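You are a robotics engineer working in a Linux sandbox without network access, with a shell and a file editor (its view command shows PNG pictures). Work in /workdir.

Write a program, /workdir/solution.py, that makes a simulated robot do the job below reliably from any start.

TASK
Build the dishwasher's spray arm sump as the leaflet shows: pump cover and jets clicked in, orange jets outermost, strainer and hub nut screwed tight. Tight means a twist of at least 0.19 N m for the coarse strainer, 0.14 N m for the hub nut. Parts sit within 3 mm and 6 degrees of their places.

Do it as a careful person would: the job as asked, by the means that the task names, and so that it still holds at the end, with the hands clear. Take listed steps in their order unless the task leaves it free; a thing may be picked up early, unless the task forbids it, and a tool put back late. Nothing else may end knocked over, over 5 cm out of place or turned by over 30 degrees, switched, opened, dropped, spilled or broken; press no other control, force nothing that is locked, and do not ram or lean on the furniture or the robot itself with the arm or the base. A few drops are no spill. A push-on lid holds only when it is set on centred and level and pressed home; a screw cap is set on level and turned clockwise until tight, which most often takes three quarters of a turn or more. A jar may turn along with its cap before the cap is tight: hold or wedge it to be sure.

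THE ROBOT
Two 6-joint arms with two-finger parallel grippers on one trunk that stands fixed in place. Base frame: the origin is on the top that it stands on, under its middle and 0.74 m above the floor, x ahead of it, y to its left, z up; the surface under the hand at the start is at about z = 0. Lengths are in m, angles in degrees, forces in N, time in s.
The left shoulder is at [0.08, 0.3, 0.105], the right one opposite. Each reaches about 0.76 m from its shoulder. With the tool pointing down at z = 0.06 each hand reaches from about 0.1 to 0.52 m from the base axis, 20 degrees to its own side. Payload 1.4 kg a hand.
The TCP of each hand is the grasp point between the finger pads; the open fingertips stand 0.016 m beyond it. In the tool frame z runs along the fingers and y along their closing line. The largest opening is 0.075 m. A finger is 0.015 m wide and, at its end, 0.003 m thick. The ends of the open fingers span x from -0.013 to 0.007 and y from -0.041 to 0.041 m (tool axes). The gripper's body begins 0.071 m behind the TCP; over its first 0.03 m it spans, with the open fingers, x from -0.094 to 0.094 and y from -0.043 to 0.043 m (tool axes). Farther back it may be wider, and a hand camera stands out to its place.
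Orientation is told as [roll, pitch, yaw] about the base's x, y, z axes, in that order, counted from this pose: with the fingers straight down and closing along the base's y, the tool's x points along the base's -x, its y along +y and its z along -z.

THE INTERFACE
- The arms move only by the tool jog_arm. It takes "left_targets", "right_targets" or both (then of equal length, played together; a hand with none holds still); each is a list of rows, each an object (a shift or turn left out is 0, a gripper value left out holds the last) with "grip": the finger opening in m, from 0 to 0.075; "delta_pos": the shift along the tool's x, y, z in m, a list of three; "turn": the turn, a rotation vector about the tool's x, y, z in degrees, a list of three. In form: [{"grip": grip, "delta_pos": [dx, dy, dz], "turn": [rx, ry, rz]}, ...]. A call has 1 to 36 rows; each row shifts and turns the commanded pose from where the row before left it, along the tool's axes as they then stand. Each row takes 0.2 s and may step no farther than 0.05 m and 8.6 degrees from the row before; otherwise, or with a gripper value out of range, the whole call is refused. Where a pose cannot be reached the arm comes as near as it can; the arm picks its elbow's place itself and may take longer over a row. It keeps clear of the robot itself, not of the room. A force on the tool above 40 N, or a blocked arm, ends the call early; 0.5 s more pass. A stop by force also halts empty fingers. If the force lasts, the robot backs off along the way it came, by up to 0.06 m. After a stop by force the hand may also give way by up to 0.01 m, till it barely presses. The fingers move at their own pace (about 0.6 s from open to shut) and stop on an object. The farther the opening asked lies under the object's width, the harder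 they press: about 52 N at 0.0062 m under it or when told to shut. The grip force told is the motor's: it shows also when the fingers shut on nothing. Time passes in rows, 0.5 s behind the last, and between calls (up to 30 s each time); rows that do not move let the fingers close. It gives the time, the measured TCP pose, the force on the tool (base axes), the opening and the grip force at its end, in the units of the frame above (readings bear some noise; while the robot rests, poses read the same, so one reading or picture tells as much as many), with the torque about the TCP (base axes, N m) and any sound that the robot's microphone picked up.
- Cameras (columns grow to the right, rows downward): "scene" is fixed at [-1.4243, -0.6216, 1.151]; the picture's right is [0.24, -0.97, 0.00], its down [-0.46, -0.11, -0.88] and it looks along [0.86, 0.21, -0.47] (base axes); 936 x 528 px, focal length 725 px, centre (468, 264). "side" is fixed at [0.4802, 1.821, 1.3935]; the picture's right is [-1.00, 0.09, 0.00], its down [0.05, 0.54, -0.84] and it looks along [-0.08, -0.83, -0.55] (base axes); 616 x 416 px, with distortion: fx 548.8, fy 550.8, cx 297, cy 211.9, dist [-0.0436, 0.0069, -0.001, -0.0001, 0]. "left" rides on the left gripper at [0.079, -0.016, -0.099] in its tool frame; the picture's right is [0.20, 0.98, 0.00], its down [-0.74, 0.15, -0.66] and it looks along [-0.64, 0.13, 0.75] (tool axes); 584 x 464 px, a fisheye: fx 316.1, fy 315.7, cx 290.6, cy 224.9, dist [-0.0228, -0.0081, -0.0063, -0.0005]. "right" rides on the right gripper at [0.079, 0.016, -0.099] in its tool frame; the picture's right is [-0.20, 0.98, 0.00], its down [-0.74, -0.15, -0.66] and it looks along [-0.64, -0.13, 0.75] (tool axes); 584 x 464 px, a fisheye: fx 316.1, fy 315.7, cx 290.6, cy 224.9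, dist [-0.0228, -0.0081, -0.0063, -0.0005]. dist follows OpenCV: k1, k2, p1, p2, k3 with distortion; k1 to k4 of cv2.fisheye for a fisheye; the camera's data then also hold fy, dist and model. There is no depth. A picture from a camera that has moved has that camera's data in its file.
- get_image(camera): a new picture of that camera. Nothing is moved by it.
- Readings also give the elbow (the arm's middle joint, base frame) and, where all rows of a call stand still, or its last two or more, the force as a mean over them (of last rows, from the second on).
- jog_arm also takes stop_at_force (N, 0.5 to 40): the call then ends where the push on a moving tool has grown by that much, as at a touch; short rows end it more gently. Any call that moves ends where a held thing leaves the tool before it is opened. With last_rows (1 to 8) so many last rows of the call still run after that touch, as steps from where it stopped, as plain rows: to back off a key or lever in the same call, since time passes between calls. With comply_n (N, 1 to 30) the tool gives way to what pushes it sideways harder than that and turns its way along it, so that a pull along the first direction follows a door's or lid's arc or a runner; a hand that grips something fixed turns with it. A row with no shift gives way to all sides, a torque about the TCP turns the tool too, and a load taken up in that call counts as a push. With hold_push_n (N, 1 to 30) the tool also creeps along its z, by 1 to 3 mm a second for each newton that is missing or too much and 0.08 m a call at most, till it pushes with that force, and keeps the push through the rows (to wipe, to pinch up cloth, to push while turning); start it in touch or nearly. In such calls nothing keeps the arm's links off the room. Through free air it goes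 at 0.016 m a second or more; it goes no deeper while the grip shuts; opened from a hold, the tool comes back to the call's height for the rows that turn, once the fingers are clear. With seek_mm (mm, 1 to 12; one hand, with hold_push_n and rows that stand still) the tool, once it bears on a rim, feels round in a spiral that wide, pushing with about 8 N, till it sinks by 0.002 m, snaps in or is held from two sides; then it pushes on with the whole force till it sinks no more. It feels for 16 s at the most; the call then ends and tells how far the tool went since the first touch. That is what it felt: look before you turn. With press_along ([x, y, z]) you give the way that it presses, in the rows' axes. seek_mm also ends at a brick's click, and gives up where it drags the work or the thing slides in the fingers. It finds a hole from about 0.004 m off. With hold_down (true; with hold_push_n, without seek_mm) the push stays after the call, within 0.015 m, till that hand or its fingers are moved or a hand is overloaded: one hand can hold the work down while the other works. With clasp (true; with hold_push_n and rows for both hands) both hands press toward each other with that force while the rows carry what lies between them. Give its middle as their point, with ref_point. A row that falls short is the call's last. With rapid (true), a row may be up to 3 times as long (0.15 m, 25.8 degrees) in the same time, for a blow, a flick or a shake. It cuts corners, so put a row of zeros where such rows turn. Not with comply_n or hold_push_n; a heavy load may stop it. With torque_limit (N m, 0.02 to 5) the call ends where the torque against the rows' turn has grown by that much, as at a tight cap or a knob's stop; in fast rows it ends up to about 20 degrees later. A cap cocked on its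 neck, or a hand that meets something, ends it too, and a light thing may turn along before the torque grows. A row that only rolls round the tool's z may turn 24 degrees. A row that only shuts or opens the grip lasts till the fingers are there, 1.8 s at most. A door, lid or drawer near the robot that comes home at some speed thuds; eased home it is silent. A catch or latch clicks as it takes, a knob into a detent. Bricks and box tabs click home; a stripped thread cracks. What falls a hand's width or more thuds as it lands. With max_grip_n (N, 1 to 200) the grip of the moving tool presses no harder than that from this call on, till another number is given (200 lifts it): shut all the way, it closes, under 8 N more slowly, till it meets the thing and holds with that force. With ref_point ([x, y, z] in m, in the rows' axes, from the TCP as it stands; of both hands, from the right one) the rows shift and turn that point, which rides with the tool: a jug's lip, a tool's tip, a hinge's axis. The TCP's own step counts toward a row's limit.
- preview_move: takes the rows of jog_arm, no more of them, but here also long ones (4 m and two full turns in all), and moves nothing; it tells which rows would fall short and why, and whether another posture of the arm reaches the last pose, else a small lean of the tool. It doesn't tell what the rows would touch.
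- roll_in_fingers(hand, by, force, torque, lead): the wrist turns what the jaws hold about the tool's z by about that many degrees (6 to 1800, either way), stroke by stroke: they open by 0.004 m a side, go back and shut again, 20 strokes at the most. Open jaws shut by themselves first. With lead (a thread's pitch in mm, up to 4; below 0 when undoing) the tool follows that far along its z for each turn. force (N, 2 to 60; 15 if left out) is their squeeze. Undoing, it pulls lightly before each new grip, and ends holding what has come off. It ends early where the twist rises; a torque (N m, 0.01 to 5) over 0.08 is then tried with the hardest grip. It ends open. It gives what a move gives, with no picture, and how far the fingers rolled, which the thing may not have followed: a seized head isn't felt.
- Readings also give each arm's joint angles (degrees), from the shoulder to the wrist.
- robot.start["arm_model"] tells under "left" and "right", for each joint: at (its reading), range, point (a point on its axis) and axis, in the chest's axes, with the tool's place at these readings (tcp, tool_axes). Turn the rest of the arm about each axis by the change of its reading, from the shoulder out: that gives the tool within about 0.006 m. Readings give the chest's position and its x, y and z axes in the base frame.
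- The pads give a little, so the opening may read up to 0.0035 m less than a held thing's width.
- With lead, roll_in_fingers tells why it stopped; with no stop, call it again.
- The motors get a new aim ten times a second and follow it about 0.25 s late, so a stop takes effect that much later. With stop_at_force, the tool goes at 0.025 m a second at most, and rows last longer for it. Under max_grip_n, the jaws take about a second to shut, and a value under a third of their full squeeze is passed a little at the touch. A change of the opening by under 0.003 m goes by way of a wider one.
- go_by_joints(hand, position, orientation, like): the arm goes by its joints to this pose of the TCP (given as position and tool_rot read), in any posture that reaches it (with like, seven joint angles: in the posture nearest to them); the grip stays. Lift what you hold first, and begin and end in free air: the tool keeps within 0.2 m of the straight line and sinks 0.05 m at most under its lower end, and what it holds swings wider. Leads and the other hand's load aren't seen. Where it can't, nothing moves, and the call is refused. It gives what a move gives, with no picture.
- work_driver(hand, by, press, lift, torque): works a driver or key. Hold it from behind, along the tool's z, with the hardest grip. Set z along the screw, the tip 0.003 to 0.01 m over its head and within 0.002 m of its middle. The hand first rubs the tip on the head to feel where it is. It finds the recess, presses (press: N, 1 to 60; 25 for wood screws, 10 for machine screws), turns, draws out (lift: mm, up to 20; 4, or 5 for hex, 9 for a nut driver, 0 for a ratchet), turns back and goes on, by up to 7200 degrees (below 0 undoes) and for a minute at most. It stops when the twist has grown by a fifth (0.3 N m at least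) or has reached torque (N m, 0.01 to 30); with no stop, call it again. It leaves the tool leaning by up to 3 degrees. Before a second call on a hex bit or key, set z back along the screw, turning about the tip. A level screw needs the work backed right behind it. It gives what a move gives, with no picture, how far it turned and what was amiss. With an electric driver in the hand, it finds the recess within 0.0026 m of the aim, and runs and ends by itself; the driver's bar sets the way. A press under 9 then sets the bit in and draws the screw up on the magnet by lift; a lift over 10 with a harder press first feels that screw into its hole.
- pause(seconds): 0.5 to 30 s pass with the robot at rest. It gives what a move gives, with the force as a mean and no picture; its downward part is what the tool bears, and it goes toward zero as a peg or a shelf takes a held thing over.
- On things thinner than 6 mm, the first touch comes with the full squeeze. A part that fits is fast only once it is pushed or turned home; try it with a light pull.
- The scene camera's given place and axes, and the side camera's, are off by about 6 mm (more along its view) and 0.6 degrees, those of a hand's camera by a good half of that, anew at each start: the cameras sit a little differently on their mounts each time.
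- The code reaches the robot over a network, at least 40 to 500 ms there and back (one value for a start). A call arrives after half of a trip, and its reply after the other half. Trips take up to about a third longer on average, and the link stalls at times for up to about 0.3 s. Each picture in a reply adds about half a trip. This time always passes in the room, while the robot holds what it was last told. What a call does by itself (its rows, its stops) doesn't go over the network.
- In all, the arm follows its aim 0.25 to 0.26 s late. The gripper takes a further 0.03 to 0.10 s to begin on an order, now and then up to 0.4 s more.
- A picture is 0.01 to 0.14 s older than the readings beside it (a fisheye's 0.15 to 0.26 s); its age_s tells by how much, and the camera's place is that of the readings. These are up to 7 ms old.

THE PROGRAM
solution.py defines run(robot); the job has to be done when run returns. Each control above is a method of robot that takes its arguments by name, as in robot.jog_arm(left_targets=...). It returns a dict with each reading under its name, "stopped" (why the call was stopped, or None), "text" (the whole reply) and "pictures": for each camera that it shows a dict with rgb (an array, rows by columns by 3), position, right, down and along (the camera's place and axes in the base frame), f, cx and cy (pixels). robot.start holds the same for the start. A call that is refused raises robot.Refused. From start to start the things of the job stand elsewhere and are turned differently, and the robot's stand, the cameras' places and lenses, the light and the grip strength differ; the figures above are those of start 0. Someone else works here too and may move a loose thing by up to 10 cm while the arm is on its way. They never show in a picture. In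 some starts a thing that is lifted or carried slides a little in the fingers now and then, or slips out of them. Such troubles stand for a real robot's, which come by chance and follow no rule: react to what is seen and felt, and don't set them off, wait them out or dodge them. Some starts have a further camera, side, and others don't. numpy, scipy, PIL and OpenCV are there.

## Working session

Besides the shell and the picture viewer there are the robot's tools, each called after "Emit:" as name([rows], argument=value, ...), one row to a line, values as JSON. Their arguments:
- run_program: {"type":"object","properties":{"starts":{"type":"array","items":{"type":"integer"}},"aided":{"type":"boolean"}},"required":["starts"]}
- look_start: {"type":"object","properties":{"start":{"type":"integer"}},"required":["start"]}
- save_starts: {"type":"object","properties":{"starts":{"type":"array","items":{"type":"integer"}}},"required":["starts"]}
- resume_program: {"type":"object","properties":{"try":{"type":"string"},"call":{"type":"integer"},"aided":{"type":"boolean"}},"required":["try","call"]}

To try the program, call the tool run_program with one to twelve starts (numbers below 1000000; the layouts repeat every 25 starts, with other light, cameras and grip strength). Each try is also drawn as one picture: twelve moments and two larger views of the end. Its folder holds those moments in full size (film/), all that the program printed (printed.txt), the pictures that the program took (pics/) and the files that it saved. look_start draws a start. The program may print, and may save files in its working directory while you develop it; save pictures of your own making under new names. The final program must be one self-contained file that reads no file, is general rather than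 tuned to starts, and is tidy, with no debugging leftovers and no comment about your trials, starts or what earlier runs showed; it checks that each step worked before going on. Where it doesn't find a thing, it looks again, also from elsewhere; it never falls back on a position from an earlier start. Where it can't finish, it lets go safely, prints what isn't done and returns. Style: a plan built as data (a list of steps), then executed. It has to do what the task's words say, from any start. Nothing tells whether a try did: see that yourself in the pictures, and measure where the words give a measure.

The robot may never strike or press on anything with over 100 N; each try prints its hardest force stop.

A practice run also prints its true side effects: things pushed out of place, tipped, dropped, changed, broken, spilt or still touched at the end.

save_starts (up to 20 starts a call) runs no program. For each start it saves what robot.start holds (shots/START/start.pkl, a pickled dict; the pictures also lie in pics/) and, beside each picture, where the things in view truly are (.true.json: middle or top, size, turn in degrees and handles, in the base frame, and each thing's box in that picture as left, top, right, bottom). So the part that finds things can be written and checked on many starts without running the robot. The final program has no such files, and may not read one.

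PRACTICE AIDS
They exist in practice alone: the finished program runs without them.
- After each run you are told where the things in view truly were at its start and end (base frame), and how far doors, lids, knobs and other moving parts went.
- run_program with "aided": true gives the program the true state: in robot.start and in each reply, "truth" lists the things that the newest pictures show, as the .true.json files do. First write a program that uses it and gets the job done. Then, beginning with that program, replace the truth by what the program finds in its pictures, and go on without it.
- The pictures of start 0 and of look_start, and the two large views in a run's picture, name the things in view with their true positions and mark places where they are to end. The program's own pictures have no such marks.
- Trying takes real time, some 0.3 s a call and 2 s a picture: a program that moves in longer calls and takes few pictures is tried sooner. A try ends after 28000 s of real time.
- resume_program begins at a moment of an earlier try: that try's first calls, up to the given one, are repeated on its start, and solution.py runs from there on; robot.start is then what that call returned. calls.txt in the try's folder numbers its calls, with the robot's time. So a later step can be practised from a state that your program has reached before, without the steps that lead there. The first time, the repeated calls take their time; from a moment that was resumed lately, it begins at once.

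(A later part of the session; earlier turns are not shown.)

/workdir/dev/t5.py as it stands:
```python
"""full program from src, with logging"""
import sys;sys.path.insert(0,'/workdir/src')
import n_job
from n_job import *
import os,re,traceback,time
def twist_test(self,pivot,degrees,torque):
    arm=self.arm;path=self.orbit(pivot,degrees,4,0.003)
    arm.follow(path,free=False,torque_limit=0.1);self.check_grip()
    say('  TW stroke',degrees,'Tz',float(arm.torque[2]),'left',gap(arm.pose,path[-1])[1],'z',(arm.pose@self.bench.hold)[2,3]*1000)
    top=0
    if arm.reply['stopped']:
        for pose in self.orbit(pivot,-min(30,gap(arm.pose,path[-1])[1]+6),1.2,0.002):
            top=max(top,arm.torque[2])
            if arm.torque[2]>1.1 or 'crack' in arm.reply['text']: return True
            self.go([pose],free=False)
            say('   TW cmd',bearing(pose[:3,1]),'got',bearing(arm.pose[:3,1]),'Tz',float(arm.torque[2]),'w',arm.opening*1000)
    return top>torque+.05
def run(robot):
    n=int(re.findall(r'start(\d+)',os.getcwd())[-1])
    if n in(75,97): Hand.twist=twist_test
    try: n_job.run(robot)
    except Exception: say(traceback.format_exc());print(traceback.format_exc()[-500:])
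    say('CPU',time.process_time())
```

Emit:
run_program(starts=[75,76,83,88,97], aided=true)

```text
start 75: the program ran to its end; ended at 582 s after 379 calls; force stops 0; side effects: none; picture: runs/015_start75/film.png
truly, at the start (base frame, m): pump impeller middle [0.449, -0.573, 0.012], turned -71.0 degrees; check valve middle [0.323, -0.5, 0.035], turned -90.0 degrees; steel screen middle [0.373, 0.195, 0.039], turned 0.0 degrees; fine filter middle [0.481, -0.36, 0.049], turned -90.0 degrees; thrust washer middle [0.263, -0.498, 0.028], turned -90.0 degrees; new spray arm middle [0.178, -0.159, 0.008], turned 92.0 degrees; pump cover middle [0.391, -0.345, 0.032], turned -90.0 degrees; coarse strainer middle [0.452, -0.438, 0.049], turned 76.0 degrees; hub nut middle [0.282, -0.263, 0.029], turned 88.0 degrees; drive jet middle [0.265, -0.403, 0.033], turned -90.0 degrees; wash jet middle [0.323, -0.355, 0.033], turned -90.0 degrees; wash jet middle [0.323, -0.451, 0.033], turned -90.0 degrees; wash jet middle [0.265, -0.355, 0.033], turned -90.0 degrees; wash jet middle [0.265, -0.451, 0.033], turned -90.0 degrees; drive jet middle [0.323, -0.403, 0.033], turned -90.0 degrees; steel brush cup middle [0.253, -0.61, 0.043], turned 0.0 degrees
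truly, at the end (base frame, m): steel screen middle [0.432, -0.163, 0.081], turned -90.0 degrees; fine filter middle [0.42, -0.087, 0.057], turned -89.0 degrees; thrust washer middle [0.263, -0.498, 0.028], turned -90.0 degrees; new spray arm middle [0.178, -0.159, 0.008], turned 92.0 degrees; pump cover middle [0.437, -0.229, 0.043], turned -103.0 degrees; coarse strainer middle [0.421, -0.087, 0.082], turned 69.0 degrees; hub nut middle [0.282, -0.263, 0.029], turned 88.0 degrees; drive jet middle [0.265, -0.403, 0.033], turned -90.0 degrees; wash jet middle [0.323, -0.355, 0.033], turned -90.0 degrees; wash jet middle [0.323, -0.451, 0.033], turned -90.0 degrees; wash jet middle [0.265, -0.355, 0.033], turned -90.0 degrees; wash jet middle [0.265, -0.451, 0.033], turned -90.0 degrees; drive jet middle [0.323, -0.403, 0.033], turned -90.0 degrees; dishwasher sump middle [0.431, -0.161, 0.083], turned -90.0 degrees; small soap bottle middle [0.338, -0.615, 0.059], turned -90.0 degrees; sump board middle [0.373, -0.14, 0.017], turned -90.0 degrees
insert the impeller: the fingers do not get round the impeller
screw the coarse strainer: the coarse strainer is not where it was
screw the coarse strainer: the coarse strainer is not where it was
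screw the coarse strainer: the coarse strainer is not where it was
screw the coarse strainer: the coarse strainer is not where it was
screw the coarse strainer: the coarse strainer is not where it was
Not done: screw the coarse strainer; insert the thrust washer; insert the spray arm; screw the hub nut; click the blue jet; align the spray arm; click the blue jet; click the blue jet; click the blue jet; click the orange jet; click the orange jet; align the spray arm

start 76: the program ran to its end; ended at 427 s after 288 calls; force stops 0; side effects: none; picture: runs/015_start76/film.png
truly, at the start (base frame, m): pump impeller middle [0.432, -0.427, 0.03], turned 22.0 degrees; check valve middle [0.323, -0.5, 0.035], turned -90.0 degrees; steel screen middle [0.373, 0.195, 0.039], turned 0.0 degrees; fine filter middle [0.481, -0.36, 0.049], turned -90.0 degrees; thrust washer middle [0.263, -0.498, 0.028], turned -90.0 degrees; new spray arm middle [0.273, -0.17, 0.026], turned -90.0 degrees; pump cover middle [0.188, -0.217, 0.014], turned 115.0 degrees; coarse strainer middle [0.492, -0.608, 0.026], turned 156.0 degrees; hub nut middle [0.165, -0.515, 0.011], turned 80.0 degrees; drive jet middle [0.265, -0.403, 0.033], turned -90.0 degrees; wash jet middle [0.323, -0.355, 0.033], turned -90.0 degrees; wash jet middle [0.323, -0.451, 0.033], turned -90.0 degrees; wash jet middle [0.265, -0.355, 0.033], turned -90.0 degrees; wash jet middle [0.265, -0.451, 0.033], turned -90.0 degrees; drive jet middle [0.323, -0.403, 0.033], turned -90.0 degrees; steel brush cup middle [0.253, -0.61, 0.043], turned 0.0 degrees
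truly, at the end (base frame, m): steel screen middle [0.43, -0.16, 0.081], turned -90.0 degrees; fine filter middle [0.42, -0.086, 0.057], turned -74.0 degrees; thrust washer middle [0.263, -0.498, 0.028], turned -90.0 degrees; new spray arm middle [0.273, -0.17, 0.026], turned -90.0 degrees; pump cover middle [0.436, -0.228, 0.043], turned 21.0 degrees; coarse strainer middle [0.492, -0.608, 0.026], turned 156.0 degrees; hub nut middle [0.165, -0.515, 0.011], turned 80.0 degrees; drive jet middle [0.265, -0.403, 0.033], turned -90.0 degrees; wash jet middle [0.323, -0.355, 0.033], turned -90.0 degrees; wash jet middle [0.323, -0.451, 0.033], turned -90.0 degrees; wash jet middle [0.265, -0.355, 0.033], turned -90.0 degrees; wash jet middle [0.265, -0.451, 0.033], turned -90.0 degrees; drive jet middle [0.323, -0.403, 0.033], turned -90.0 degrees; small soap bottle middle [0.338, -0.615, 0.059], turned -90.0 degrees; dishwasher sump middle [0.431, -0.16, 0.083], turned -90.0 degrees; steel brush cup middle [0.253, -0.61, 0.043], turned 0.0 degrees
screw the coarse strainer: the arm was stopped: stopped in row 29 (right hand): the arm was blocked (forearm on something outside); the commanded pose is now the measured one
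screw the coarse strainer: the arm was stopped: stopped in row 9 (right hand): the arm was blocked; the commanded pose is now the measured one
screw the coarse strainer: the arm was stopped: stopped in row 9 (right hand): the arm was blocked (forearm on something outside); the commanded pose is now the measured one
screw the coarse strainer: the arm was stopped: stopped in row 8 (right hand): the arm was blocked; the commanded pose is now the measured one
screw the coarse strainer: the arm was stopped: stopped in row 11 (right hand): the arm was blocked; the commanded pose is now the measured one
Not done: screw the coarse strainer; insert the thrust washer; insert the spray arm; screw the hub nut; click the blue jet; align the spray arm; click the blue jet; click the blue jet; click the blue jet; click the orange jet; click the orange jet; align the spray arm

start 83: the program ran to its end; ended at 2547 s after 2053 calls; force stops 0; side effects: arm jet is still touched; picture: runs/015_start83/film.png
truly, at the start (base frame, m): pump impeller middle [0.482, -0.562, 0.012], turned 46.0 degrees; check valve middle [0.323, -0.5, 0.035], turned -90.0 degrees; steel screen middle [0.373, 0.195, 0.039], turned 0.0 degrees; fine filter middle [0.481, -0.36, 0.049], turned -90.0 degrees; thrust washer middle [0.263, -0.498, 0.028], turned -90.0 degrees; new spray arm middle [0.186, -0.142, 0.019], turned 104.0 degrees; pump cover middle [0.403, -0.38, 0.032], turned -98.0 degrees; coarse strainer middle [0.383, -0.513, 0.049], turned -21.0 degrees; hub nut middle [0.201, -0.412, 0.011], turned 59.0 degrees; drive jet middle [0.265, -0.403, 0.033], turned -90.0 degrees; wash jet middle [0.323, -0.355, 0.033], turned -90.0 degrees; wash jet middle [0.323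, -0.451, 0.033], turned -90.0 degrees; wash jet middle [0.265, -0.355, 0.033], turned -90.0 degrees; wash jet middle [0.265, -0.451, 0.033], turned -90.0 degrees; drive jet middle [0.323, -0.403, 0.033], turned -90.0 degrees; steel brush cup middle [0.253, -0.61, 0.043], turned 0.0 degrees
truly, at the end (base frame, m): pump impeller middle [0.434, -0.228, 0.038], turned -84.0 degrees; steel screen middle [0.43, -0.159, 0.081], turned -90.0 degrees; fine filter middle [0.419, -0.086, 0.057], turned -62.0 degrees; new spray arm middle [0.461, -0.16, 0.124], turned 63.0 degrees; pump cover middle [0.434, -0.228, 0.043], turned 166.0 degrees; coarse strainer middle [0.419, -0.086, 0.079], turned 63.0 degrees; hub nut middle [0.461, -0.16, 0.144], turned 105.0 degrees; drive jet middle [0.265, -0.403, 0.033], turned -90.0 degrees; wash jet middle [0.322, -0.355, 0.033], turned -90.0 degrees; wash jet middle [0.378, -0.373, 0.227], turned 105.0 degrees; wash jet middle [0.264, -0.355, 0.033], turned -90.0 degrees; wash jet middle [0.265, -0.451, 0.033], turned -90.0 degrees; drive jet middle [0.323, -0.403, 0.033], turned -90.0 degrees; dishwasher sump middle [0.429, -0.16, 0.083], turned -90.0 degrees; small soap bottle middle [0.338, -0.615, 0.059], turned -90.0 degrees; sump board middle [0.372, -0.14, 0.017], turned -90.0 degrees
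insert the fine filter: the fingers do not get round the fine filter
screw the hub nut: the hub nut does not come tight
click the blue jet: the blue jet cannot be set in as it is held
click the blue jet: the blue jet cannot be taken hold of where it lies
click the blue jet: the blue jet cannot be taken hold of where it lies
click the blue jet: the blue jet cannot be taken hold of where it lies
click the blue jet: the blue jet cannot be taken hold of where it lies
Not done: click the blue jet; align the spray arm; click the blue jet; click the blue jet; click the blue jet; click the orange jet; click the orange jet; align the spray arm
While letting go: the blue jet cannot be taken hold of where it lies

start 88: the program ran to its end; ended at 2627 s after 1726 calls; force stops 0; side effects: arm jet is still touched; picture: runs/015_start88/film.png
truly, at the start (base frame, m): pump impeller middle [0.38, -0.454, 0.03], turned 39.0 degrees; check valve middle [0.323, -0.5, 0.035], turned -90.0 degrees; steel screen middle [0.373, 0.195, 0.039], turned 0.0 degrees; fine filter middle [0.481, -0.36, 0.049], turned -90.0 degrees; thrust washer middle [0.263, -0.498, 0.028], turned -90.0 degrees; new spray arm middle [0.191, -0.181, 0.008], turned -88.0 degrees; pump cover middle [0.391, -0.345, 0.032], turned -90.0 degrees; coarse strainer middle [0.441, -0.604, 0.026], turned -148.0 degrees; hub nut middle [0.36, -0.554, 0.016], turned 174.0 degrees; drive jet middle [0.265, -0.403, 0.033], turned -90.0 degrees; wash jet middle [0.323, -0.355, 0.033], turned -90.0 degrees; wash jet middle [0.323, -0.451, 0.033], turned -90.0 degrees; wash jet middle [0.265, -0.355, 0.033], turned -90.0 degrees; wash jet middle [0.265, -0.451, 0.033], turned -90.0 degrees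; drive jet middle [0.323, -0.403, 0.033], turned -90.0 degrees; steel brush cup middle [0.253, -0.61, 0.043], turned 0.0 degrees
truly, at the end (base frame, m): pump impeller middle [0.434, -0.229, 0.038], turned -126.0 degrees; steel screen middle [0.429, -0.163, 0.081], turned -90.0 degrees; fine filter middle [0.419, -0.087, 0.057], turned -140.0 degrees; new spray arm middle [0.462, -0.161, 0.124], turned 89.0 degrees; pump cover middle [0.435, -0.229, 0.043], turned -89.0 degrees; coarse strainer middle [0.42, -0.087, 0.079], turned 22.0 degrees; hub nut middle [0.462, -0.161, 0.144], turned 13.0 degrees; drive jet middle [0.265, -0.403, 0.033], turned -90.0 degrees; wash jet middle [0.462, -0.213, 0.135], turned -132.0 degrees; wash jet middle [0.471, -0.117, 0.079], turned -99.0 degrees; wash jet middle [0.265, -0.355, 0.033], turned -90.0 degrees; wash jet middle [0.372, -0.377, 0.226], turned -123.0 degrees; drive jet middle [0.323, -0.403, 0.033], turned -90.0 degrees; small soap bottle middle [0.338, -0.615, 0.059], turned -90.0 degrees; dishwasher sump middle [0.43, -0.161, 0.083], turned -90.0 degrees; steel brush cup middle [0.253, -0.61, 0.043], turned 0.0 degrees
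screw the coarse strainer: the arm was stopped: stopped in row 24 (right hand): the arm was blocked (forearm on something outside); the commanded pose is now the measured one
screw the coarse strainer: the arm was stopped: stopped in row 10 (right hand): the arm was blocked (forearm on something outside); the commanded pose is now the measured one
screw the coarse strainer: the fingers do not get round the coarse strainer
screw the coarse strainer: the fingers do not get round the coarse strainer
insert the thrust washer: the jaws have not shut on the thrust washer
screw the hub nut: the hub nut does not come tight
click the blue jet: the blue jet does not sit in its place
click the blue jet: the blue jet cannot be set in as it is held
click the blue jet: the blue jet cannot be taken hold of where it lies
click the blue jet: the blue jet cannot be taken hold of where it lies
click the blue jet: the blue jet cannot be taken hold of where it lies
click the blue jet: the blue jet cannot be taken hold of where it lies
Not done: click the blue jet; click the blue jet; click the blue jet; click the orange jet; click the orange jet; align the spray arm
While letting go: the blue jet cannot be taken hold of where it lies

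start 97: the program ran to its end; ended at 2778 s after 2217 calls; force stops 0; side effects: arm jet is still touched; picture: runs/015_start97/film.png
truly, at the start (base frame, m): pump impeller middle [0.195, -0.506, 0.012], turned 164.0 degrees; check valve middle [0.323, -0.5, 0.035], turned -90.0 degrees; steel screen middle [0.373, 0.195, 0.039], turned 0.0 degrees; fine filter middle [0.481, -0.36, 0.049], turned -90.0 degrees; thrust washer middle [0.263, -0.498, 0.028], turned -90.0 degrees; new spray arm middle [0.204, -0.158, 0.022], turned 111.0 degrees; pump cover middle [0.196, -0.358, 0.023], turned 49.0 degrees; coarse strainer middle [0.454, -0.466, 0.049], turned -115.0 degrees; hub nut middle [0.416, -0.571, 0.011], turned 112.0 degrees; drive jet middle [0.265, -0.403, 0.033], turned -90.0 degrees; wash jet middle [0.323, -0.355, 0.033], turned -90.0 degrees; wash jet middle [0.323, -0.451, 0.033], turned -90.0 degrees; wash jet middle [0.265, -0.355, 0.033], turned -90.0 degrees; wash jet middle [0.265, -0.451, 0.033], turned -90.0 degrees; drive jet middle [0.323, -0.403, 0.033], turned -90.0 degrees; steel brush cup middle [0.253, -0.61, 0.043], turned 0.0 degrees
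truly, at the end (base frame, m): pump impeller middle [0.435, -0.229, 0.038], turned -138.0 degrees; steel screen middle [0.431, -0.162, 0.081], turned -90.0 degrees; fine filter middle [0.421, -0.087, 0.057], turned -74.0 degrees; new spray arm middle [0.462, -0.161, 0.124], turned 29.0 degrees; coarse strainer middle [0.421, -0.087, 0.079], turned -23.0 degrees; hub nut middle [0.463, -0.161, 0.144], turned -156.0 degrees; drive jet middle [0.265, -0.403, 0.033], turned -90.0 degrees; wash jet middle [0.323, -0.355, 0.033], turned -90.0 degrees; wash jet middle [0.323, -0.451, 0.033], turned -90.0 degrees; wash jet middle [0.265, -0.355, 0.033], turned -90.0 degrees; wash jet middle [0.374, -0.382, 0.233], turned -94.0 degrees; drive jet middle [0.323, -0.403, 0.033], turned -90.0 degrees; small soap bottle middle [0.338, -0.615, 0.059], turned -90.0 degrees; dishwasher sump middle [0.431, -0.161, 0.083], turned -90.0 degrees; steel brush cup middle [0.255, -0.613, 0.043], turned 1.0 degrees; sump board middle [0.373, -0.14, 0.017], turned -90.0 degrees
screw the coarse strainer: the coarse strainer has left the fingers
screw the hub nut: the hub nut does not come tight
click the blue jet: the blue jet cannot be set in as it is held
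click the blue jet: the blue jet cannot be taken hold of where it lies
click the blue jet: the blue jet cannot be taken hold of where it lies
click the blue jet: the blue jet cannot be taken hold of where it lies
click the blue jet: the blue jet cannot be taken hold of where it lies
Not done: click the blue jet; align the spray arm; click the blue jet; click the blue jet; click the blue jet; click the orange jet; click the orange jet; align the spray arm
While letting go: the blue jet cannot be taken hold of where it lies
```

```bash
cd /workdir; for s in 83 97; do echo "## $s"; grep -nE "=====|TW|AFTER|TROUBLE|CPU" runs/015_start$s/dev.txt | awk '/screw coarse/{on=1} /insert thrust/{on=0} on' | cut -c1-120 | head -70; done; grep CPU runs/015*/dev.txt
```

```text
## 83
593:===== screw coarse strainer 0
658:  TW stroke -90.00 Tz -0.09 left 75.47 z 52.13
660:   TW cmd 132.35 got 132.73 Tz -0.11 w 11.20
662:   TW cmd 131.20 got 132.85 Tz 0.07 w 11.20
664:   TW cmd 130.05 got 132.58 Tz 0.15 w 11.20
666:   TW cmd 128.89 got 131.18 Tz 0.12 w 11.20
668:   TW cmd 127.74 got 129.92 Tz 0.13 w 11.20
670:   TW cmd 126.59 got 128.95 Tz 0.12 w 11.20
672:   TW cmd 125.43 got 127.90 Tz 0.11 w 11.20
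674:   TW cmd 124.28 got 126.49 Tz 0.11 w 11.20
676:   TW cmd 123.12 got 125.42 Tz 0.15 w 11.20
678:   TW cmd 121.97 got 124.22 Tz 0.13 w 11.20
680:   TW cmd 120.82 got 122.92 Tz 0.10 w 11.20
682:   TW cmd 119.66 got 122.09 Tz 0.10 w 11.20
684:   TW cmd 118.51 got 120.73 Tz 0.13 w 11.20
686:   TW cmd 117.35 got 119.83 Tz 0.12 w 11.20
688:   TW cmd 116.20 got 118.57 Tz 0.11 w 11.20
690:   TW cmd 115.05 got 117.07 Tz 0.13 w 11.20
692:   TW cmd 113.89 got 116.33 Tz 0.13 w 11.20
694:   TW cmd 112.74 got 114.91 Tz 0.14 w 11.20
696:   TW cmd 111.59 got 113.84 Tz 0.13 w 11.20
698:   TW cmd 110.43 got 112.65 Tz 0.11 w 11.20
700:   TW cmd 109.28 got 111.79 Tz 0.15 w 11.20
702:   TW cmd 108.12 got 110.28 Tz 0.10 w 11.20
704:   TW cmd 106.97 got 109.39 Tz 0.11 w 11.20
706:   TW cmd 105.82 got 108.12 Tz 0.13 w 11.20
708:   TW cmd 104.66 got 106.96 Tz 0.11 w 11.20
710:   TW cmd 103.51 got 105.73 Tz 0.13 w 11.20
712:   TW cmd 102.35 got 104.47 Tz 0.15 w 11.20
718:  AFTER -90.00 [424.9 -93.9 80.9]
740:  TW stroke -135.00 Tz -0.11 left 93.51 z 51.54
742:   TW cmd 154.06 got 154.09 Tz -0.13 w 41.40
744:   TW cmd 152.91 got 154.12 Tz 0.02 w 41.40
746:   TW cmd 151.75 got 154.00 Tz 0.15 w 41.40
748:   TW cmd 150.60 got 152.82 Tz 0.14 w 41.40
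750:   TW cmd 149.45 got 151.72 Tz 0.13 w 41.40
752:   TW cmd 148.29 got 150.53 Tz 0.15 w 41.40
754:   TW cmd 147.14 got 149.64 Tz 0.11 w 41.40
756:   TW cmd 145.98 got 148.48 Tz 0.13 w 41.40
758:   TW cmd 144.83 got 147.24 Tz 0.08 w 41.40
760:   TW cmd 143.68 got 146.10 Tz 0.09 w 41.40
762:   TW cmd 142.52 got 144.95 Tz 0.15 w 41.40
764:   TW cmd 141.37 got 144.11 Tz 0.10 w 41.40
766:   TW cmd 140.22 got 142.46 Tz 0.13 w 41.40
768:   TW cmd 139.06 got 141.37 Tz 0.10 w 41.40
770:   TW cmd 137.91 got 140.37 Tz 0.12 w 41.40
772:   TW cmd 136.75 got 139.63 Tz 0.11 w 41.40
774:   TW cmd 135.60 got 137.93 Tz 0.13 w 41.40
776:   TW cmd 134.45 got 136.89 Tz 0.11 w 41.40
778:   TW cmd 133.29 got 135.94 Tz 0.15 w 41.40
780:   TW cmd 132.14 got 134.09 Tz 0.11 w 41.40
782:   TW cmd 130.98 got 133.30 Tz 0.09 w 41.40
784:   TW cmd 129.83 got 132.15 Tz 0.12 w 41.40
786:   TW cmd 128.68 got 131.21 Tz 0.11 w 41.40
788:   TW cmd 127.52 got 130.26 Tz 0.13 w 41.40
790:   TW cmd 126.37 got 128.57 Tz 0.15 w 41.40
792:   TW cmd 125.22 got 127.47 Tz 0.13 w 41.40
794:   TW cmd 124.06 got 126.37 Tz 0.08 w 41.40
800:  AFTER -225.00 [424.5 -94.3 80.8]
823:  TW stroke -75.00 Tz 0.02 left 1.83 z 51.47
825:   TW cmd 52.79 got 52.80 Tz -0.04 w 41.10
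827:   TW cmd 51.67 got 52.71 Tz 0.08 w 41.10
829:   TW cmd 50.55 got 51.69 Tz 0.12 w 41.10
831:   TW cmd 49.43 got 49.68 Tz 0.09 w 41.10
833:   TW cmd 48.31 got 48.91 Tz 0.08 w 41.10
835:   TW cmd 47.19 got 47.86 Tz 0.11 w 41.10
837:   TW cmd 46.07 got 46.23 Tz 0.13 w 41.10
839:   TW cmd 44.95 got 45.35 Tz 0.14 w 41.10
845:  AFTER -300.00 [423.2 -94.4 80.8]
867:  TW stroke -90.00 Tz -0.14 left 52.99 z 51.14
## 97
486:===== screw coarse strainer 0
545:  TW stroke -105.00 Tz -0.13 left 39.33 z 51.07
547:   TW cmd 99.40 got 100.13 Tz -0.11 w 42.10
549:   TW cmd 98.25 got 100.22 Tz -0.02 w 42.40
551:   TW cmd 97.09 got 100.20 Tz 0.16 w 42.40
553:   TW cmd 95.94 got 99.07 Tz 0.12 w 42.40
555:   TW cmd 94.79 got 98.11 Tz 0.16 w 42.40
557:   TW cmd 93.63 got 96.71 Tz 0.15 w 42.40
559:   TW cmd 92.48 got 95.71 Tz 0.15 w 42.40
561:   TW cmd 91.33 got 94.21 Tz 0.11 w 42.40
563:   TW cmd 90.17 got 93.41 Tz 0.13 w 42.40
565:   TW cmd 89.02 got 92.25 Tz 0.13 w 42.40
567:   TW cmd 87.86 got 90.64 Tz 0.11 w 42.40
569:   TW cmd 86.71 got 89.64 Tz 0.10 w 41.80
571:   TW cmd 85.56 got 88.63 Tz 0.11 w 41.90
573:   TW cmd 84.40 got 87.33 Tz 0.14 w 42.20
575:   TW cmd 83.25 got 86.33 Tz 0.12 w 42.20
577:   TW cmd 82.09 got 85.33 Tz 0.16 w 42.20
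579:   TW cmd 80.94 got 84.07 Tz 0.14 w 42.20
581:   TW cmd 79.79 got 82.97 Tz 0.13 w 42.20
583:   TW cmd 78.63 got 81.32 Tz 0.12 w 42.20
585:   TW cmd 77.48 got 80.16 Tz 0.10 w 42.20
587:   TW cmd 76.33 got 78.96 Tz 0.14 w 42.20
589:   TW cmd 75.17 got 77.75 Tz 0.09 w 42.20
591:   TW cmd 74.02 got 77.15 Tz 0.10 w 42.20
593:   TW cmd 72.86 got 75.55 Tz 0.13 w 42.20
595:   TW cmd 71.71 got 74.59 Tz 0.15 w 42.20
597:   TW cmd 70.56 got 73.15 Tz 0.15 w 42.20
599:   TW cmd 69.40 got 71.88 Tz 0.13 w 42.20
605:  AFTER -105.00 [415.3 -88.5 81.4]
623:  TW stroke -105.00 Tz -0.12 left 44.89 z 51.73
625:   TW cmd 95.06 got 95.15 Tz -0.19 w 11.90
627:   TW cmd 93.91 got 95.24 Tz 0.00 w 11.90
629:   TW cmd 92.75 got 95.16 Tz 0.13 w 11.90
631:   TW cmd 91.60 got 93.81 Tz 0.12 w 11.80
633:   TW cmd 90.44 got 92.81 Tz 0.15 w 11.80
635:   TW cmd 89.29 got 91.21 Tz 0.12 w 11.80
637:   TW cmd 88.14 got 89.91 Tz 0.11 w 11.80
639:   TW cmd 86.98 got 89.06 Tz 0.10 w 11.80
641:   TW cmd 85.83 got 88.01 Tz 0.14 w 11.80
643:   TW cmd 84.67 got 86.71 Tz 0.11 w 11.80
645:   TW cmd 83.52 got 85.81 Tz 0.13 w 11.80
647:   TW cmd 82.37 got 84.16 Tz 0.09 w 11.80
649:   TW cmd 81.21 got 83.61 Tz 0.12 w 11.80
651:   TW cmd 80.06 got 81.96 Tz 0.14 w 11.80
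653:   TW cmd 78.91 got 80.50 Tz 0.11 w 11.80
655:   TW cmd 77.75 got 80.05 Tz 0.12 w 11.80
657:   TW cmd 76.60 got 78.75 Tz 0.11 w 11.80
659:   TW cmd 75.44 got 77.30 Tz 0.10 w 11.80
661:   TW cmd 74.29 got 76.35 Tz 0.11 w 11.80
663:   TW cmd 73.14 got 75.40 Tz 0.10 w 11.80
665:   TW cmd 71.98 got 74.20 Tz 0.12 w 11.80
667:   TW cmd 70.83 got 73.00 Tz 0.15 w 11.80
669:   TW cmd 69.67 got 71.49 Tz 0.11 w 11.80
671:   TW cmd 68.52 got 71.04 Tz 0.12 w 11.80
673:   TW cmd 67.37 got 69.64 Tz 0.10 w 11.80
675:   TW cmd 66.21 got 68.09 Tz 0.10 w 11.80
677:   TW cmd 65.06 got 67.09 Tz 0.13 w 11.80
683:  AFTER -210.00 [415.2 -88.9 79.7]
701:  TW stroke -105.00 Tz 0.11 left 0.96 z 48.32
707:  AFTER -315.00 [415.0 -87.5 78.7]
730:  TW stroke -90.00 Tz -0.16 left 38.84 z 48.54
732:   TW cmd 93.68 got 94.76 Tz -0.12 w 11.30
734:   TW cmd 92.53 got 94.87 Tz 0.00 w 11.30
736:   TW cmd 91.37 got 94.83 Tz 0.14 w 11.30
738:   TW cmd 90.22 got 93.72 Tz 0.17 w 11.30
740:   TW cmd 89.06 got 92.53 Tz 0.17 w 11.30
742:   TW cmd 87.91 got 91.34 Tz 0.14 w 11.30
744:   TW cmd 86.76 got 89.94 Tz 0.20 w 11.30
746:   TW cmd 85.60 got 89.24 Tz 0.21 w 11.40
runs/015_start75/dev.txt:CPU 56.79
runs/015_start76/dev.txt:CPU 46.88
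runs/015_start83/dev.txt:CPU 94.56
runs/015_start88/dev.txt:CPU 115.97
runs/015_start97/dev.txt:CPU 90.30
```

```bash
cd /workdir; for s in 83; do echo "## $s"; grep -nE "=====|TW|AFTER|TROUBLE|CPU" runs/015_start$s/dev.txt | awk '/screw hub/{on=1} /click blue/{on=0} on' | cut -c1-100 | awk '/TW cmd/{printf "%s/%s ", $6,$8; next} {print}' | head -150; done
```

```text
## 83
1251:===== screw hub nut 0
1305:  TW stroke -75.00 Tz 0.13 left 1.04 z 144.46
1311:  AFTER -75.00 [463.9 -170.6 155.3]
1329:  TW stroke -120.00 Tz 0.10 left 0.86 z 144.06
1341:  AFTER -195.00 [464.4 -170.5 154.4]
1343:  TW stroke -120.00 Tz 0.00 left 118.53 z 143.21
169.34/0.01 169.17/0.10 168.07/0.09 166.69/0.12 165.56/0.10 164.51/0.10 163.01/0.08 161.91/0.11 160.68/0.11 159.76/0.11 158.48/0.05 157.33/0.10 155.65/0.07 154.86/0.09 153.56/0.10 152.54/0.11 151.41/0.12 150.02/0.09 149.12/0.13 147.82/0.07 146.90/0.11 145.80/0.13 144.75/0.09 143.37/0.13 142.42/0.11 141.30/0.12 140.09/0.07 1407:  AFTER -315.00 [463.8 -170.9 154.6]
1409:  TW stroke -120.00 Tz -0.09 left 117.14 z 144.00
167.82/-0.08 167.79/0.07 167.01/0.09 165.32/0.11 164.62/0.07 163.24/0.12 162.49/0.12 160.90/0.14 159.82/0.14 158.68/0.08 157.96/0.13 156.58/0.10 155.58/0.09 154.28/0.09 153.19/0.09 152.17/0.09 151.07/0.08 150.10/0.11 148.65/0.10 147.44/0.12 146.19/0.07 145.47/0.13 144.31/0.11 143.11/0.12 142.12/0.07 140.78/0.11 139.93/0.15 1471:  AFTER -435.00 [463.9 -171.1 154.6]
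1473:  TW stroke -120.00 Tz -0.09 left 117.35 z 143.74
168.53/-0.08 168.50/0.08 167.20/0.11 165.99/0.06 165.26/0.09 164.16/0.06 163.14/0.08 161.95/0.12 160.88/0.10 159.49/0.12 158.50/0.10 157.26/0.11 156.41/0.05 154.44/0.12 154.12/0.14 152.87/0.09 151.30/0.09 150.45/0.11 148.95/0.11 148.12/0.08 146.83/0.07 145.51/0.11 144.76/0.09 143.24/0.09 142.07/0.09 141.34/0.10 139.89/0.11 1535:  AFTER -555.00 [463.9 -170.8 154.3]
1537:  TW stroke -120.00 Tz -0.12 left 117.86 z 143.04
168.85/-0.13 168.83/0.01 167.44/0.09 166.89/0.07 165.35/0.11 163.90/0.10 162.90/0.12 161.54/0.10 160.60/0.04 159.10/0.09 158.26/0.12 157.03/0.08 155.74/0.12 154.85/0.08 153.49/0.10 152.10/0.12 151.14/0.08 149.84/0.04 148.62/0.08 147.48/0.08 146.26/0.06 145.27/0.08 144.54/0.12 143.03/0.09 142.31/0.11 141.26/0.12 139.68/0.13 1599:  AFTER -675.00 [464.0 -170.8 153.9]
1601:  TW stroke -120.00 Tz -0.09 left 117.98 z 142.61
168.87/-0.12 168.81/0.08 167.87/0.06 166.60/0.08 165.08/0.11 163.86/0.11 163.24/0.04 161.63/0.10 160.50/0.08 159.51/0.13 158.61/0.10 157.29/0.14 156.49/0.10 154.99/0.09 153.72/0.15 152.63/0.07 151.40/0.11 150.38/0.09 149.16/0.12 148.04/0.06 147.12/0.10 145.86/0.10 144.65/0.09 143.73/0.12 142.30/0.12 140.97/0.13 139.49/0.14 1669:  AFTER -795.00 [463.7 -171.1 153.9]
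1671:  TW stroke -120.00 Tz -0.10 left 116.54 z 142.50
166.47/-0.16 166.58/0.03 165.27/0.06 164.72/0.09 163.55/0.09 162.24/0.06 161.02/0.08 159.82/0.10 158.61/0.09 157.84/0.13 156.50/0.07 155.66/0.09 153.94/0.09 153.22/0.15 151.71/0.11 150.97/0.13 149.55/0.09 148.71/0.10 147.20/0.12 146.58/0.11 145.21/0.06 144.25/0.13 142.88/0.11 141.75/0.12 140.90/0.09 139.63/0.11 138.57/0.11 1735:  AFTER -915.00 [463.5 -170.9 153.7]
1737:  TW stroke -120.00 Tz -0.10 left 117.37 z 143.44
168.20/-0.09 168.19/0.02 167.21/0.11 166.24/0.10 164.69/0.05 163.84/0.12 162.15/0.09 160.92/0.09 159.60/0.10 158.88/0.05 157.65/0.13 156.41/0.10 155.18/0.11 154.03/0.10 152.81/0.08 151.80/0.07 150.74/0.15 149.83/0.15 148.43/0.11 147.42/0.11 146.32/0.10 144.93/0.11 144.02/0.09 142.59/0.09 141.79/0.11 140.29/0.10 139.46/0.12 1805:  AFTER -1035.00 [464.0 -170.9 153.7]
1807:  TW stroke -120.00 Tz -0.09 left 117.01 z 142.47
167.37/-0.13 167.36/0.03 166.31/0.09 165.30/0.11 164.41/0.13 163.03/0.08 161.72/0.08 160.73/0.10 159.31/0.07 158.25/0.09 157.05/0.10 156.16/0.07 154.82/0.12 153.94/0.08 152.78/0.11 151.67/0.07 150.75/0.11 149.62/0.08 148.41/0.11 147.36/0.09 145.85/0.13 144.58/0.12 143.59/0.11 142.41/0.13 141.39/0.13 140.25/0.11 139.04/0.12 1878:  AFTER -1155.00 [464.1 -170.7 153.4]
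1880:  TW stroke -120.00 Tz -0.07 left 118.46 z 142.40
171.05/-0.09 170.95/0.05 170.02/0.06 168.38/0.08 167.14/0.11 166.13/0.09 165.10/0.07 164.06/0.09 162.44/0.12 161.43/0.06 160.30/0.07 159.04/0.08 158.14/0.15 157.16/0.07 155.94/0.07 154.24/0.12 152.76/0.08 152.41/0.11 151.10/0.08 149.90/0.06 148.92/0.10 147.80/0.12 146.34/0.08 145.46/0.08 144.01/0.09 142.93/0.11 141.90/0.10 1942:  AFTER -1275.00 [463.4 -170.8 153.1]
1944:  TW stroke -120.00 Tz -0.08 left 118.33 z 142.22
168.61/-0.07 168.37/0.09 166.78/0.11 166.22/0.09 164.79/0.11 163.55/0.12 162.35/0.06 161.15/0.08 160.22/0.08 158.89/0.11 157.54/0.11 156.74/0.10 155.52/0.11 154.44/0.09 153.34/0.11 152.42/0.12 151.08/0.07 149.93/0.10 148.83/0.10 147.90/0.06 146.39/0.10 145.57/0.13 143.96/0.09 142.93/0.09 141.62/0.10 140.49/0.10 139.36/0.13 2008:  AFTER -1395.00 [463.7 -171.3 153.1]
2010:  TW stroke -120.00 Tz -0.10 left 117.74 z 142.27
168.28/-0.06 168.26/0.05 167.47/0.07 166.54/0.13 165.08/0.10 163.95/0.12 162.86/0.11 161.60/0.08 160.48/0.08 159.58/0.11 158.08/0.06 157.34/0.08 155.86/0.08 154.75/0.11 153.27/0.08 152.30/0.08 151.18/0.09 149.97/0.08 148.82/0.12 147.87/0.08 146.71/0.05 145.86/0.10 144.56/0.08 143.46/0.14 142.13/0.10 141.01/0.11 139.68/0.07 2072:  AFTER -1515.00 [464.2 -170.6 152.9]
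2074:  TW stroke -120.00 Tz -0.08 left 118.10 z 142.09
168.80/-0.07 168.78/0.07 167.94/0.10 166.48/0.07 165.17/0.09 164.07/0.12 163.14/0.10 161.91/0.11 160.94/0.09 159.38/0.11 158.56/0.09 157.26/0.11 156.05/0.10 155.32/0.11 153.80/0.13 152.82/0.06 151.29/0.11 150.19/0.08 149.17/0.09 147.73/0.10 146.84/0.13 145.50/0.12 144.51/0.10 143.26/0.09 142.29/0.07 140.86/0.11 139.96/0.11 2136:  AFTER -1635.00 [464.1 -170.8 152.8]
2138:  TW stroke -120.00 Tz -0.11 left 118.20 z 141.87
168.48/-0.09 168.28/0.06 167.28/0.09 166.54/0.05 165.32/0.09 164.13/0.12 163.09/0.12 161.53/0.10 161.08/0.10 159.48/0.07 158.39/0.14 157.27/0.12 156.18/0.12 155.07/0.11 153.87/0.12 152.49/0.09 151.38/0.10 150.24/0.10 149.21/0.11 148.13/0.12 146.75/0.12 145.55/0.10 144.63/0.12 143.50/0.12 142.43/0.08 141.28/0.10 139.90/0.13 2200:  AFTER -1755.00 [463.3 -170.8 152.5]
2202:  TW stroke -120.00 Tz -0.09 left 118.09 z 141.40
168.44/-0.09 168.44/0.04 167.60/0.10 166.26/0.09 165.06/0.09 163.72/0.09 162.72/0.09 161.82/0.08 160.42/0.09 159.52/0.08 158.19/0.10 157.16/0.11 155.64/0.09 154.91/0.07 153.40/0.09 152.27/0.09 151.31/0.12 149.97/0.10 148.87/0.09 147.67/0.08 146.37/0.13 145.34/0.10 144.07/0.10 143.15/0.10 142.11/0.13 140.61/0.08 139.61/0.11 2266:  AFTER -1875.00 [463.4 -170.4 152.1]
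2268:  TW stroke -120.00 Tz -0.05 left 116.75 z 141.53
168.45/-0.10 168.41/0.11 167.53/0.09 166.62/0.07 165.28/0.12 164.05/0.08 163.18/0.10 161.63/0.06 160.87/0.11 159.30/0.12 158.66/0.10 157.06/0.08 156.21/0.11 154.99/0.05 153.40/0.11 152.56/0.11 151.35/0.10 150.06/0.12 149.33/0.13 147.90/0.11 146.60/0.09 145.77/0.08 144.47/0.08 143.07/0.09 142.24/0.13 140.74/0.06 139.91/0.07 2330:  AFTER -1995.00 [463.6 -170.6 152.2]
2332:  TW stroke -120.00 Tz -0.10 left 118.06 z 141.37
169.00/-0.09 168.81/0.09 167.87/0.09 166.41/0.09 165.28/0.13 164.41/0.06 163.00/0.10 161.73/0.04 160.70/0.05 159.57/0.11 158.40/0.09 157.19/0.07 156.62/0.11 154.98/0.06 153.77/0.08 152.35/0.10 151.69/0.09 150.70/0.11 149.26/0.08 148.34/0.08 147.15/0.12 145.90/0.13 144.59/0.12 143.34/0.10 142.53/0.13 140.94/0.12 140.24/0.09 2402:  AFTER -2115.00 [463.8 -170.8 152.0]
2404:  TW stroke -120.00 Tz -0.12 left 117.62 z 140.70
169.27/-0.11 169.26/0.08 168.26/0.11 167.40/0.11 166.20/0.11 164.35/0.10 163.57/0.10 162.02/0.09 161.31/0.15 159.73/0.09 158.61/0.11 157.99/0.10 156.81/0.10 155.64/0.13 154.58/0.09 153.34/0.09 152.17/0.12 151.00/0.15 149.67/0.08 148.33/0.14 147.51/0.10 145.99/0.11 145.17/0.11 143.73/0.08 142.83/0.10 141.49/0.10 140.26/0.13 2468:  AFTER -2235.00 [463.7 -170.8 151.9]
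2470:  TW stroke -120.00 Tz -0.13 left 117.56 z 141.37
168.69/-0.04 168.69/0.08 167.63/0.10 166.82/0.09 165.72/0.11 164.00/0.08 163.34/0.09 162.11/0.04 160.77/0.14 159.83/0.11 158.63/0.09 157.54/0.14 156.27/0.12 155.07/0.11 153.85/0.11 152.74/0.09 151.53/0.07 150.30/0.10 149.17/0.13 148.23/0.09 146.87/0.12 145.68/0.09 144.90/0.13 143.47/0.10 141.88/0.08 141.06/0.09 139.52/0.09 2532:  AFTER -2355.00 [463.9 -170.8 151.7]
2534:  TW stroke -120.00 Tz -0.10 left 117.86 z 140.59
168.63/-0.06 168.57/0.04 167.78/0.09 166.19/0.06 165.42/0.09 164.45/0.08 162.86/0.10 161.90/0.10 160.78/0.10 159.94/0.10 158.77/0.11 157.74/0.08 156.42/0.10 154.89/0.10 153.97/0.13 152.61/0.09 152.25/0.09 150.60/0.10 149.52/0.08 148.23/0.11 147.29/0.12 145.88/0.08 144.33/0.12 143.51/0.08 142.37/0.10 140.75/0.10 140.04/0.11 2598:  AFTER -2475.00 [463.5 -170.7 151.5]
2600:  TW stroke -120.00 Tz -0.13 left 118.39 z 140.48
169.72/-0.10 169.72/0.05 168.77/0.08 167.88/0.10 166.44/0.10 165.29/0.05 164.11/0.08 163.23/0.11 161.66/0.09 160.43/0.10 159.23/0.10 158.27/0.10 156.97/0.10 156.04/0.07 154.60/0.12 153.31/0.12 152.12/0.13 150.74/0.06 150.21/0.09 148.86/0.08 147.47/0.09 146.34/0.08 145.22/0.10 144.09/0.08 142.88/0.07 141.95/0.07 140.45/0.11 2662:  AFTER -2595.00 [463.6 -171.1 151.3]
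2664:  TW stroke -120.00 Tz -0.12 left 118.17 z 140.00
168.77/-0.10 168.76/-0.02 167.99/0.09 166.45/0.09 165.23/0.09 164.33/0.11 163.16/0.08 162.40/0.12 160.73/0.10 159.73/0.09 158.83/0.15 157.85/0.09 156.68/0.09 155.25/0.10 154.05/0.08 152.80/0.11 151.60/0.11 150.77/0.09 149.36/0.12 148.04/0.11 147.40/0.09 145.97/0.10 144.69/0.09 143.23/0.11 142.35/0.11 140.82/0.10 139.79/0.10 2735:  AFTER -2715.00 [464.5 -170.0 150.6]
2737:  TW stroke -120.00 Tz -0.10 left 118.23 z 139.40
169.12/-0.08 168.90/0.06 167.40/0.09 166.50/0.08 165.26/0.04 164.07/0.08 162.81/0.07 161.58/0.09 160.50/0.12 159.77/0.09 158.38/0.09 157.48/0.12 155.95/0.06 155.01/0.08 153.71/0.12 152.47/0.05 151.26/0.08 150.13/0.09 148.99/0.08 147.99/0.12 146.88/0.13 145.75/0.08 144.44/0.10 143.10/0.12 141.99/0.10 140.96/0.13 139.93/0.11 2799:  AFTER -2835.00 [463.4 -171.0 151.0]
2801:  TW stroke -120.00 Tz -0.06 left 118.17 z 139.79
168.53/-0.07 168.18/0.05 167.25/0.06 166.04/0.10 164.86/0.10 163.52/0.10 162.41/0.12 161.31/0.08 160.13/0.09 159.09/0.10 158.07/0.10 157.00/0.10 155.96/0.09 154.73/0.09 153.66/0.12 152.51/0.12 150.88/0.09 149.74/0.10 148.57/0.10 147.31/0.04 146.40/0.12 145.27/0.07 144.16/0.14 142.91/0.08 142.06/0.10 140.39/0.09 139.14/0.10 2865:  AFTER -2955.00 [463.5 -170.9 150.8]
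2867:  TW stroke -120.00 Tz -0.06 left 117.93 z 140.04
169.44/-0.05 169.41/0.05 168.08/0.07 167.17/0.07 166.06/0.08 164.94/0.08 163.63/0.07 162.33/0.09 161.19/0.10 159.96/0.07 158.75/0.09 157.62/0.06 156.51/0.10 155.38/0.11 154.25/0.12 153.22/0.11 152.10/0.09 150.99/0.12 149.82/0.10 148.31/0.11 146.97/0.09 146.14/0.13 145.01/0.11 143.81/0.11 142.66/0.15 141.45/0.10 140.35/0.10 2931:  AFTER -3075.00 [464.1 -171.0 150.7]
2933:  TW stroke -120.00 Tz -0.06 left 117.93 z 139.91
169.81/-0.07 169.48/0.09 168.24/0.12 167.22/0.06 166.21/0.06 164.88/0.05 163.88/0.07 162.77/0.10 161.86/0.14 160.36/0.07 159.34/0.11 158.04/0.07 157.22/0.10 155.99/0.08 154.76/0.10 153.33/0.11 152.13/0.09 151.30/0.07 149.96/0.07 148.85/0.11 147.57/0.11 146.54/0.08 144.98/0.09 143.83/0.12 142.69/0.09 141.69/0.10 140.57/0.10 2995:  AFTER -3195.00 [464.1 -171.2 150.6]
2997:  TW stroke -120.00 Tz -0.08 left 118.02 z 139.80
168.62/-0.10 168.48/0.08 167.07/0.09 166.37/0.07 165.17/0.07 164.07/0.08 162.87/0.11 161.74/0.08 160.54/0.10 159.74/0.10 158.32/0.12 157.22/0.09 156.02/0.13 154.68/0.09 153.52/0.10 152.37/0.11 151.65/0.10 149.99/0.09 149.06/0.06 147.96/0.12 146.94/0.11 145.54/0.12 144.57/0.11 143.06/0.09 142.16/0.12 140.72/0.11 139.52/0.09 3061:  AFTER -3315.00 [463.9 -171.1 150.3]
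3063:  TW stroke -120.00 Tz -0.11 left 117.83 z 139.49
169.38/-0.06 169.26/0.05 168.39/0.11 166.90/0.10 165.89/0.10 164.86/0.13 163.37/0.07 162.33/0.07 161.24/0.09 160.04/0.09 159.10/0.12 157.72/0.10 156.71/0.12 155.58/0.11 154.17/0.09 152.89/0.10 152.19/0.10 150.68/0.05 149.47/0.09 148.14/0.09 146.72/0.08 146.06/0.11 144.65/0.05 143.34/0.08 142.72/0.12 141.28/0.09 139.98/0.06 3129:  AFTER -3435.00 [464.0 -171.0 150.1]
3131:  TW stroke -120.00 Tz -0.11 left 117.98 z 138.60
168.49/-0.07 168.50/0.03 167.65/0.09 166.46/0.09 165.59/0.09 164.11/0.05 163.10/0.08 161.87/0.09 160.54/0.09 159.30/0.12 158.09/0.01 156.93/0.08 155.72/0.08 154.61/0.14 153.51/0.10 152.47/0.09 151.44/0.10 150.03/0.08 148.89/0.12 147.78/0.08 146.58/0.07 145.54/0.11 144.30/0.11 143.07/0.11 141.82/0.13 140.87/0.07 139.45/0.10 3195:  AFTER -3555.00 [464.0 -170.9 149.8]
3197:  TW stroke -120.00 Tz -0.10 left 117.83 z 138.84
168.82/-0.01 168.57/0.10 167.30/0.09 166.31/0.08 165.28/0.10 164.25/0.09 162.75/0.13 161.74/0.05 160.84/0.12 159.67/0.05 158.14/0.12 157.24/0.11 155.99/0.11 155.20/0.11 153.73/0.13 152.98/0.08 151.55/0.07 150.40/0.13 149.09/0.08 148.02/0.05 147.15/0.12 145.89/0.11 144.55/0.12 143.41/0.13 142.38/0.10 141.01/0.09 140.21/0.13 3263:  AFTER -3675.00 [464.1 -171.1 149.8]
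3264:TROUBLE the hub nut does not come tight
3265:===== screw hub nut 1
3312:  TW stroke -120.00 Tz -0.13 left 37.40 z 137.96
87.73/-0.13 87.91/0.06 87.78/0.11 86.48/0.10 85.39/0.13 84.41/0.16 83.06/0.12 81.96/0.11 80.84/0.13 79.84/0.10 78.43/0.14 77.25/0.12 76.05/0.09 75.21/0.14 74.27/0.10 72.85/0.11 71.83/0.13 70.58/0.13 69.55/0.15 68.43/0.14 67.08/0.09 65.65/0.15 64.58/0.15 63.56/0.12 62.44/0.11 61.59/0.16 60.09/0.13 3382:  AFTER -120.00 [463.8 -171.7 149.4]
3384:  TW stroke -120.00 Tz 0.14 left 1.22 z 136.82
3401:  AFTER -240.00 [463.6 -172.3 148.4]
3403:  TW stroke -120.00 Tz -0.09 left 116.79 z 137.59
167.32/-0.14 167.39/0.07 166.15/0.09 165.15/0.09 164.31/0.10 163.23/0.09 162.29/0.10 160.82/0.08 159.82/0.10 158.41/0.09 157.41/0.11 156.31/0.14 154.89/0.10 153.80/0.10 152.59/0.12 151.60/0.11 150.43/0.11 149.33/0.10 148.00/0.11 146.98/0.11 145.76/0.08 144.63/0.06 143.45/0.10 142.25/0.09 141.14/0.09 140.12/0.06 139.01/0.11 3467:  AFTER -360.00 [463.4 -171.1 148.7]
3469:  TW stroke -120.00 Tz -0.12 left 109.64 z 137.65
160.99/-0.07 160.91/0.05 159.73/0.12 159.07/0.12 157.79/0.10 156.77/0.07 155.97/0.08 154.57/0.12 153.69/0.11 152.49/0.07 151.41/0.11 150.36/0.12 149.18/0.09 148.17/0.07 146.89/0.11 145.68/0.11 144.58/0.08 143.75/0.14 142.24/0.08 141.14/0.09 139.98/0.14 139.05/0.09 137.75/0.12 136.83/0.08 135.31/0.15 134.46/0.12 133.22/0.12 3535:  AFTER -480.00 [463.5 -171.3 148.3]
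3537:  TW stroke -120.00 Tz -0.06 left 115.96 z 137.81
167.39/-0.09 167.40/0.03 166.47/0.08 165.39/0.08 164.27/0.11 162.86/0.10 162.04/0.13 160.75/0.09 159.67/0.10 158.40/0.10 157.12/0.08 156.30/0.07 155.08/0.15 153.79/0.11 152.69/0.13 151.83/0.10 150.75/0.08 148.96/0.11 148.55/0.11 147.31/0.10 145.75/0.12 144.83/0.11 143.62/0.09 142.72/0.12 141.42/0.06 140.49/0.09 138.99/0.14 3603:  AFTER -600.00 [465.5 -170.6 148.8]
3605:  TW stroke -120.00 Tz -0.09 left 40.86 z 136.90
91.89/-0.11 91.93/0.03 91.53/0.13 90.62/0.15 89.20/0.16 87.80/0.11 86.70/0.11 86.01/0.14 84.63/0.12 83.37/0.11 82.30/0.11 81.18/0.15 80.08/0.11 79.03/0.12 77.81/0.15 76.81/0.14 75.42/0.12 74.27/0.10 73.04/0.11 71.89/0.15 70.79/0.14 69.55/0.14 68.37/0.13 67.23/0.14 65.95/0.13 64.94/0.12 64.29/0.15 3676:  AFTER -720.00 [461.6 -171.1 149.0]
3678:  TW stroke -120.00 Tz -0.04 left 117.07 z 137.58
170.51/-0.06 170.43/0.06 169.24/0.08 168.02/0.07 166.82/0.10 166.04/0.12 164.88/0.11 163.56/0.12 162.26/0.14 160.97/0.10 160.06/0.11 158.54/0.11 157.54/0.11 156.34/0.09 155.36/0.10 154.36/0.11 153.25/0.10 152.15/0.12 150.95/0.15 149.74/0.08 148.64/0.10 147.81/0.08 146.51/0.12 145.39/0.10 144.18/0.13 142.79/0.11 142.15/0.13 3748:  AFTER -840.00 [462.2 -169.6 147.2]
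3750:  TW stroke -120.00 Tz -0.05 left 115.82 z 136.77
168.26/-0.03 168.25/0.05 167.40/0.08 166.03/0.11 164.83/0.08 163.63/0.08 162.60/0.09 161.50/0.11 160.18/0.10 159.44/0.06 158.12/0.10 156.66/0.11 155.85/0.11 154.47/0.12 153.45/0.07 152.47/0.09 151.37/0.12 150.27/0.13 149.27/0.15 148.13/0.10 147.00/0.12 145.57/0.10 144.35/0.11 143.32/0.10 142.02/0.12 141.42/0.10 140.00/0.14 3812:  AFTER -960.00 [463.4 -169.6 147.5]
3814:  TW stroke -120.00 Tz -0.08 left 117.85 z 136.61
170.18/-0.14 170.17/0.03 169.11/0.09 167.70/0.05 166.85/0.09 165.82/0.11 164.45/0.06 163.22/0.11 161.97/0.08 160.93/0.08 160.01/0.10 158.69/0.11 157.50/0.13 156.43/0.11 155.32/0.09 154.58/0.09 152.98/0.12 152.05/0.08 150.86/0.15 149.85/0.07 148.25/0.13 147.21/0.11 146.11/0.14 145.09/0.09 143.57/0.12 142.87/0.09 141.46/0.11 3876:  AFTER -1080.00 [462.0 -170.1 147.2]
3878:  TW stroke -120.00 Tz 0.15 left 2.13 z 135.07
3886:  AFTER -1200.00 [462.3 -169.5 146.3]
3888:  TW stroke -120.00 Tz 0.12 left 2.39 z 134.09
3896:  AFTER -1320.00 [461.9 -169.3 146.0]
3898:  TW stroke -120.00 Tz -0.10 left 115.40 z 134.97
166.33/-0.05 166.37/0.06 165.08/0.09 164.30/0.08 163.33/0.08 162.03/0.12 160.90/0.08 159.82/0.09 158.95/0.11 157.84/0.15 156.50/0.12 155.34/0.06 154.21/0.11 153.09/0.03 152.18/0.16 150.92/0.12 149.80/0.11 148.17/0.09 147.26/0.15 146.15/0.17 145.22/0.11 143.80/0.09 142.60/0.10 141.80/0.11 140.29/0.13 139.37/0.09 138.26/0.12 3962:  AFTER -1440.00 [464.3 -169.2 145.1]
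3964:  TW stroke -120.00 Tz 0.09 left 1.23 z 133.33
3974:  AFTER -1560.00 [463.7 -170.3 144.5]
3976:  TW stroke -120.00 Tz -0.20 left 3.88 z 133.58
56.04/-0.18 56.11/0.24 55.15/0.26 54.09/0.30 53.19/0.30 52.18/0.29 50.80/0.32 49.91/0.28 48.97/0.32 47.66/0.28 4008:  AFTER -1680.00 [463.1 -169.7 144.6]
4010:  TW stroke -120.00 Tz -0.29 left 117.83 z 133.79
170.44/-0.29 170.41/-0.07 169.38/0.29 168.20/0.31 167.30/0.49 
```

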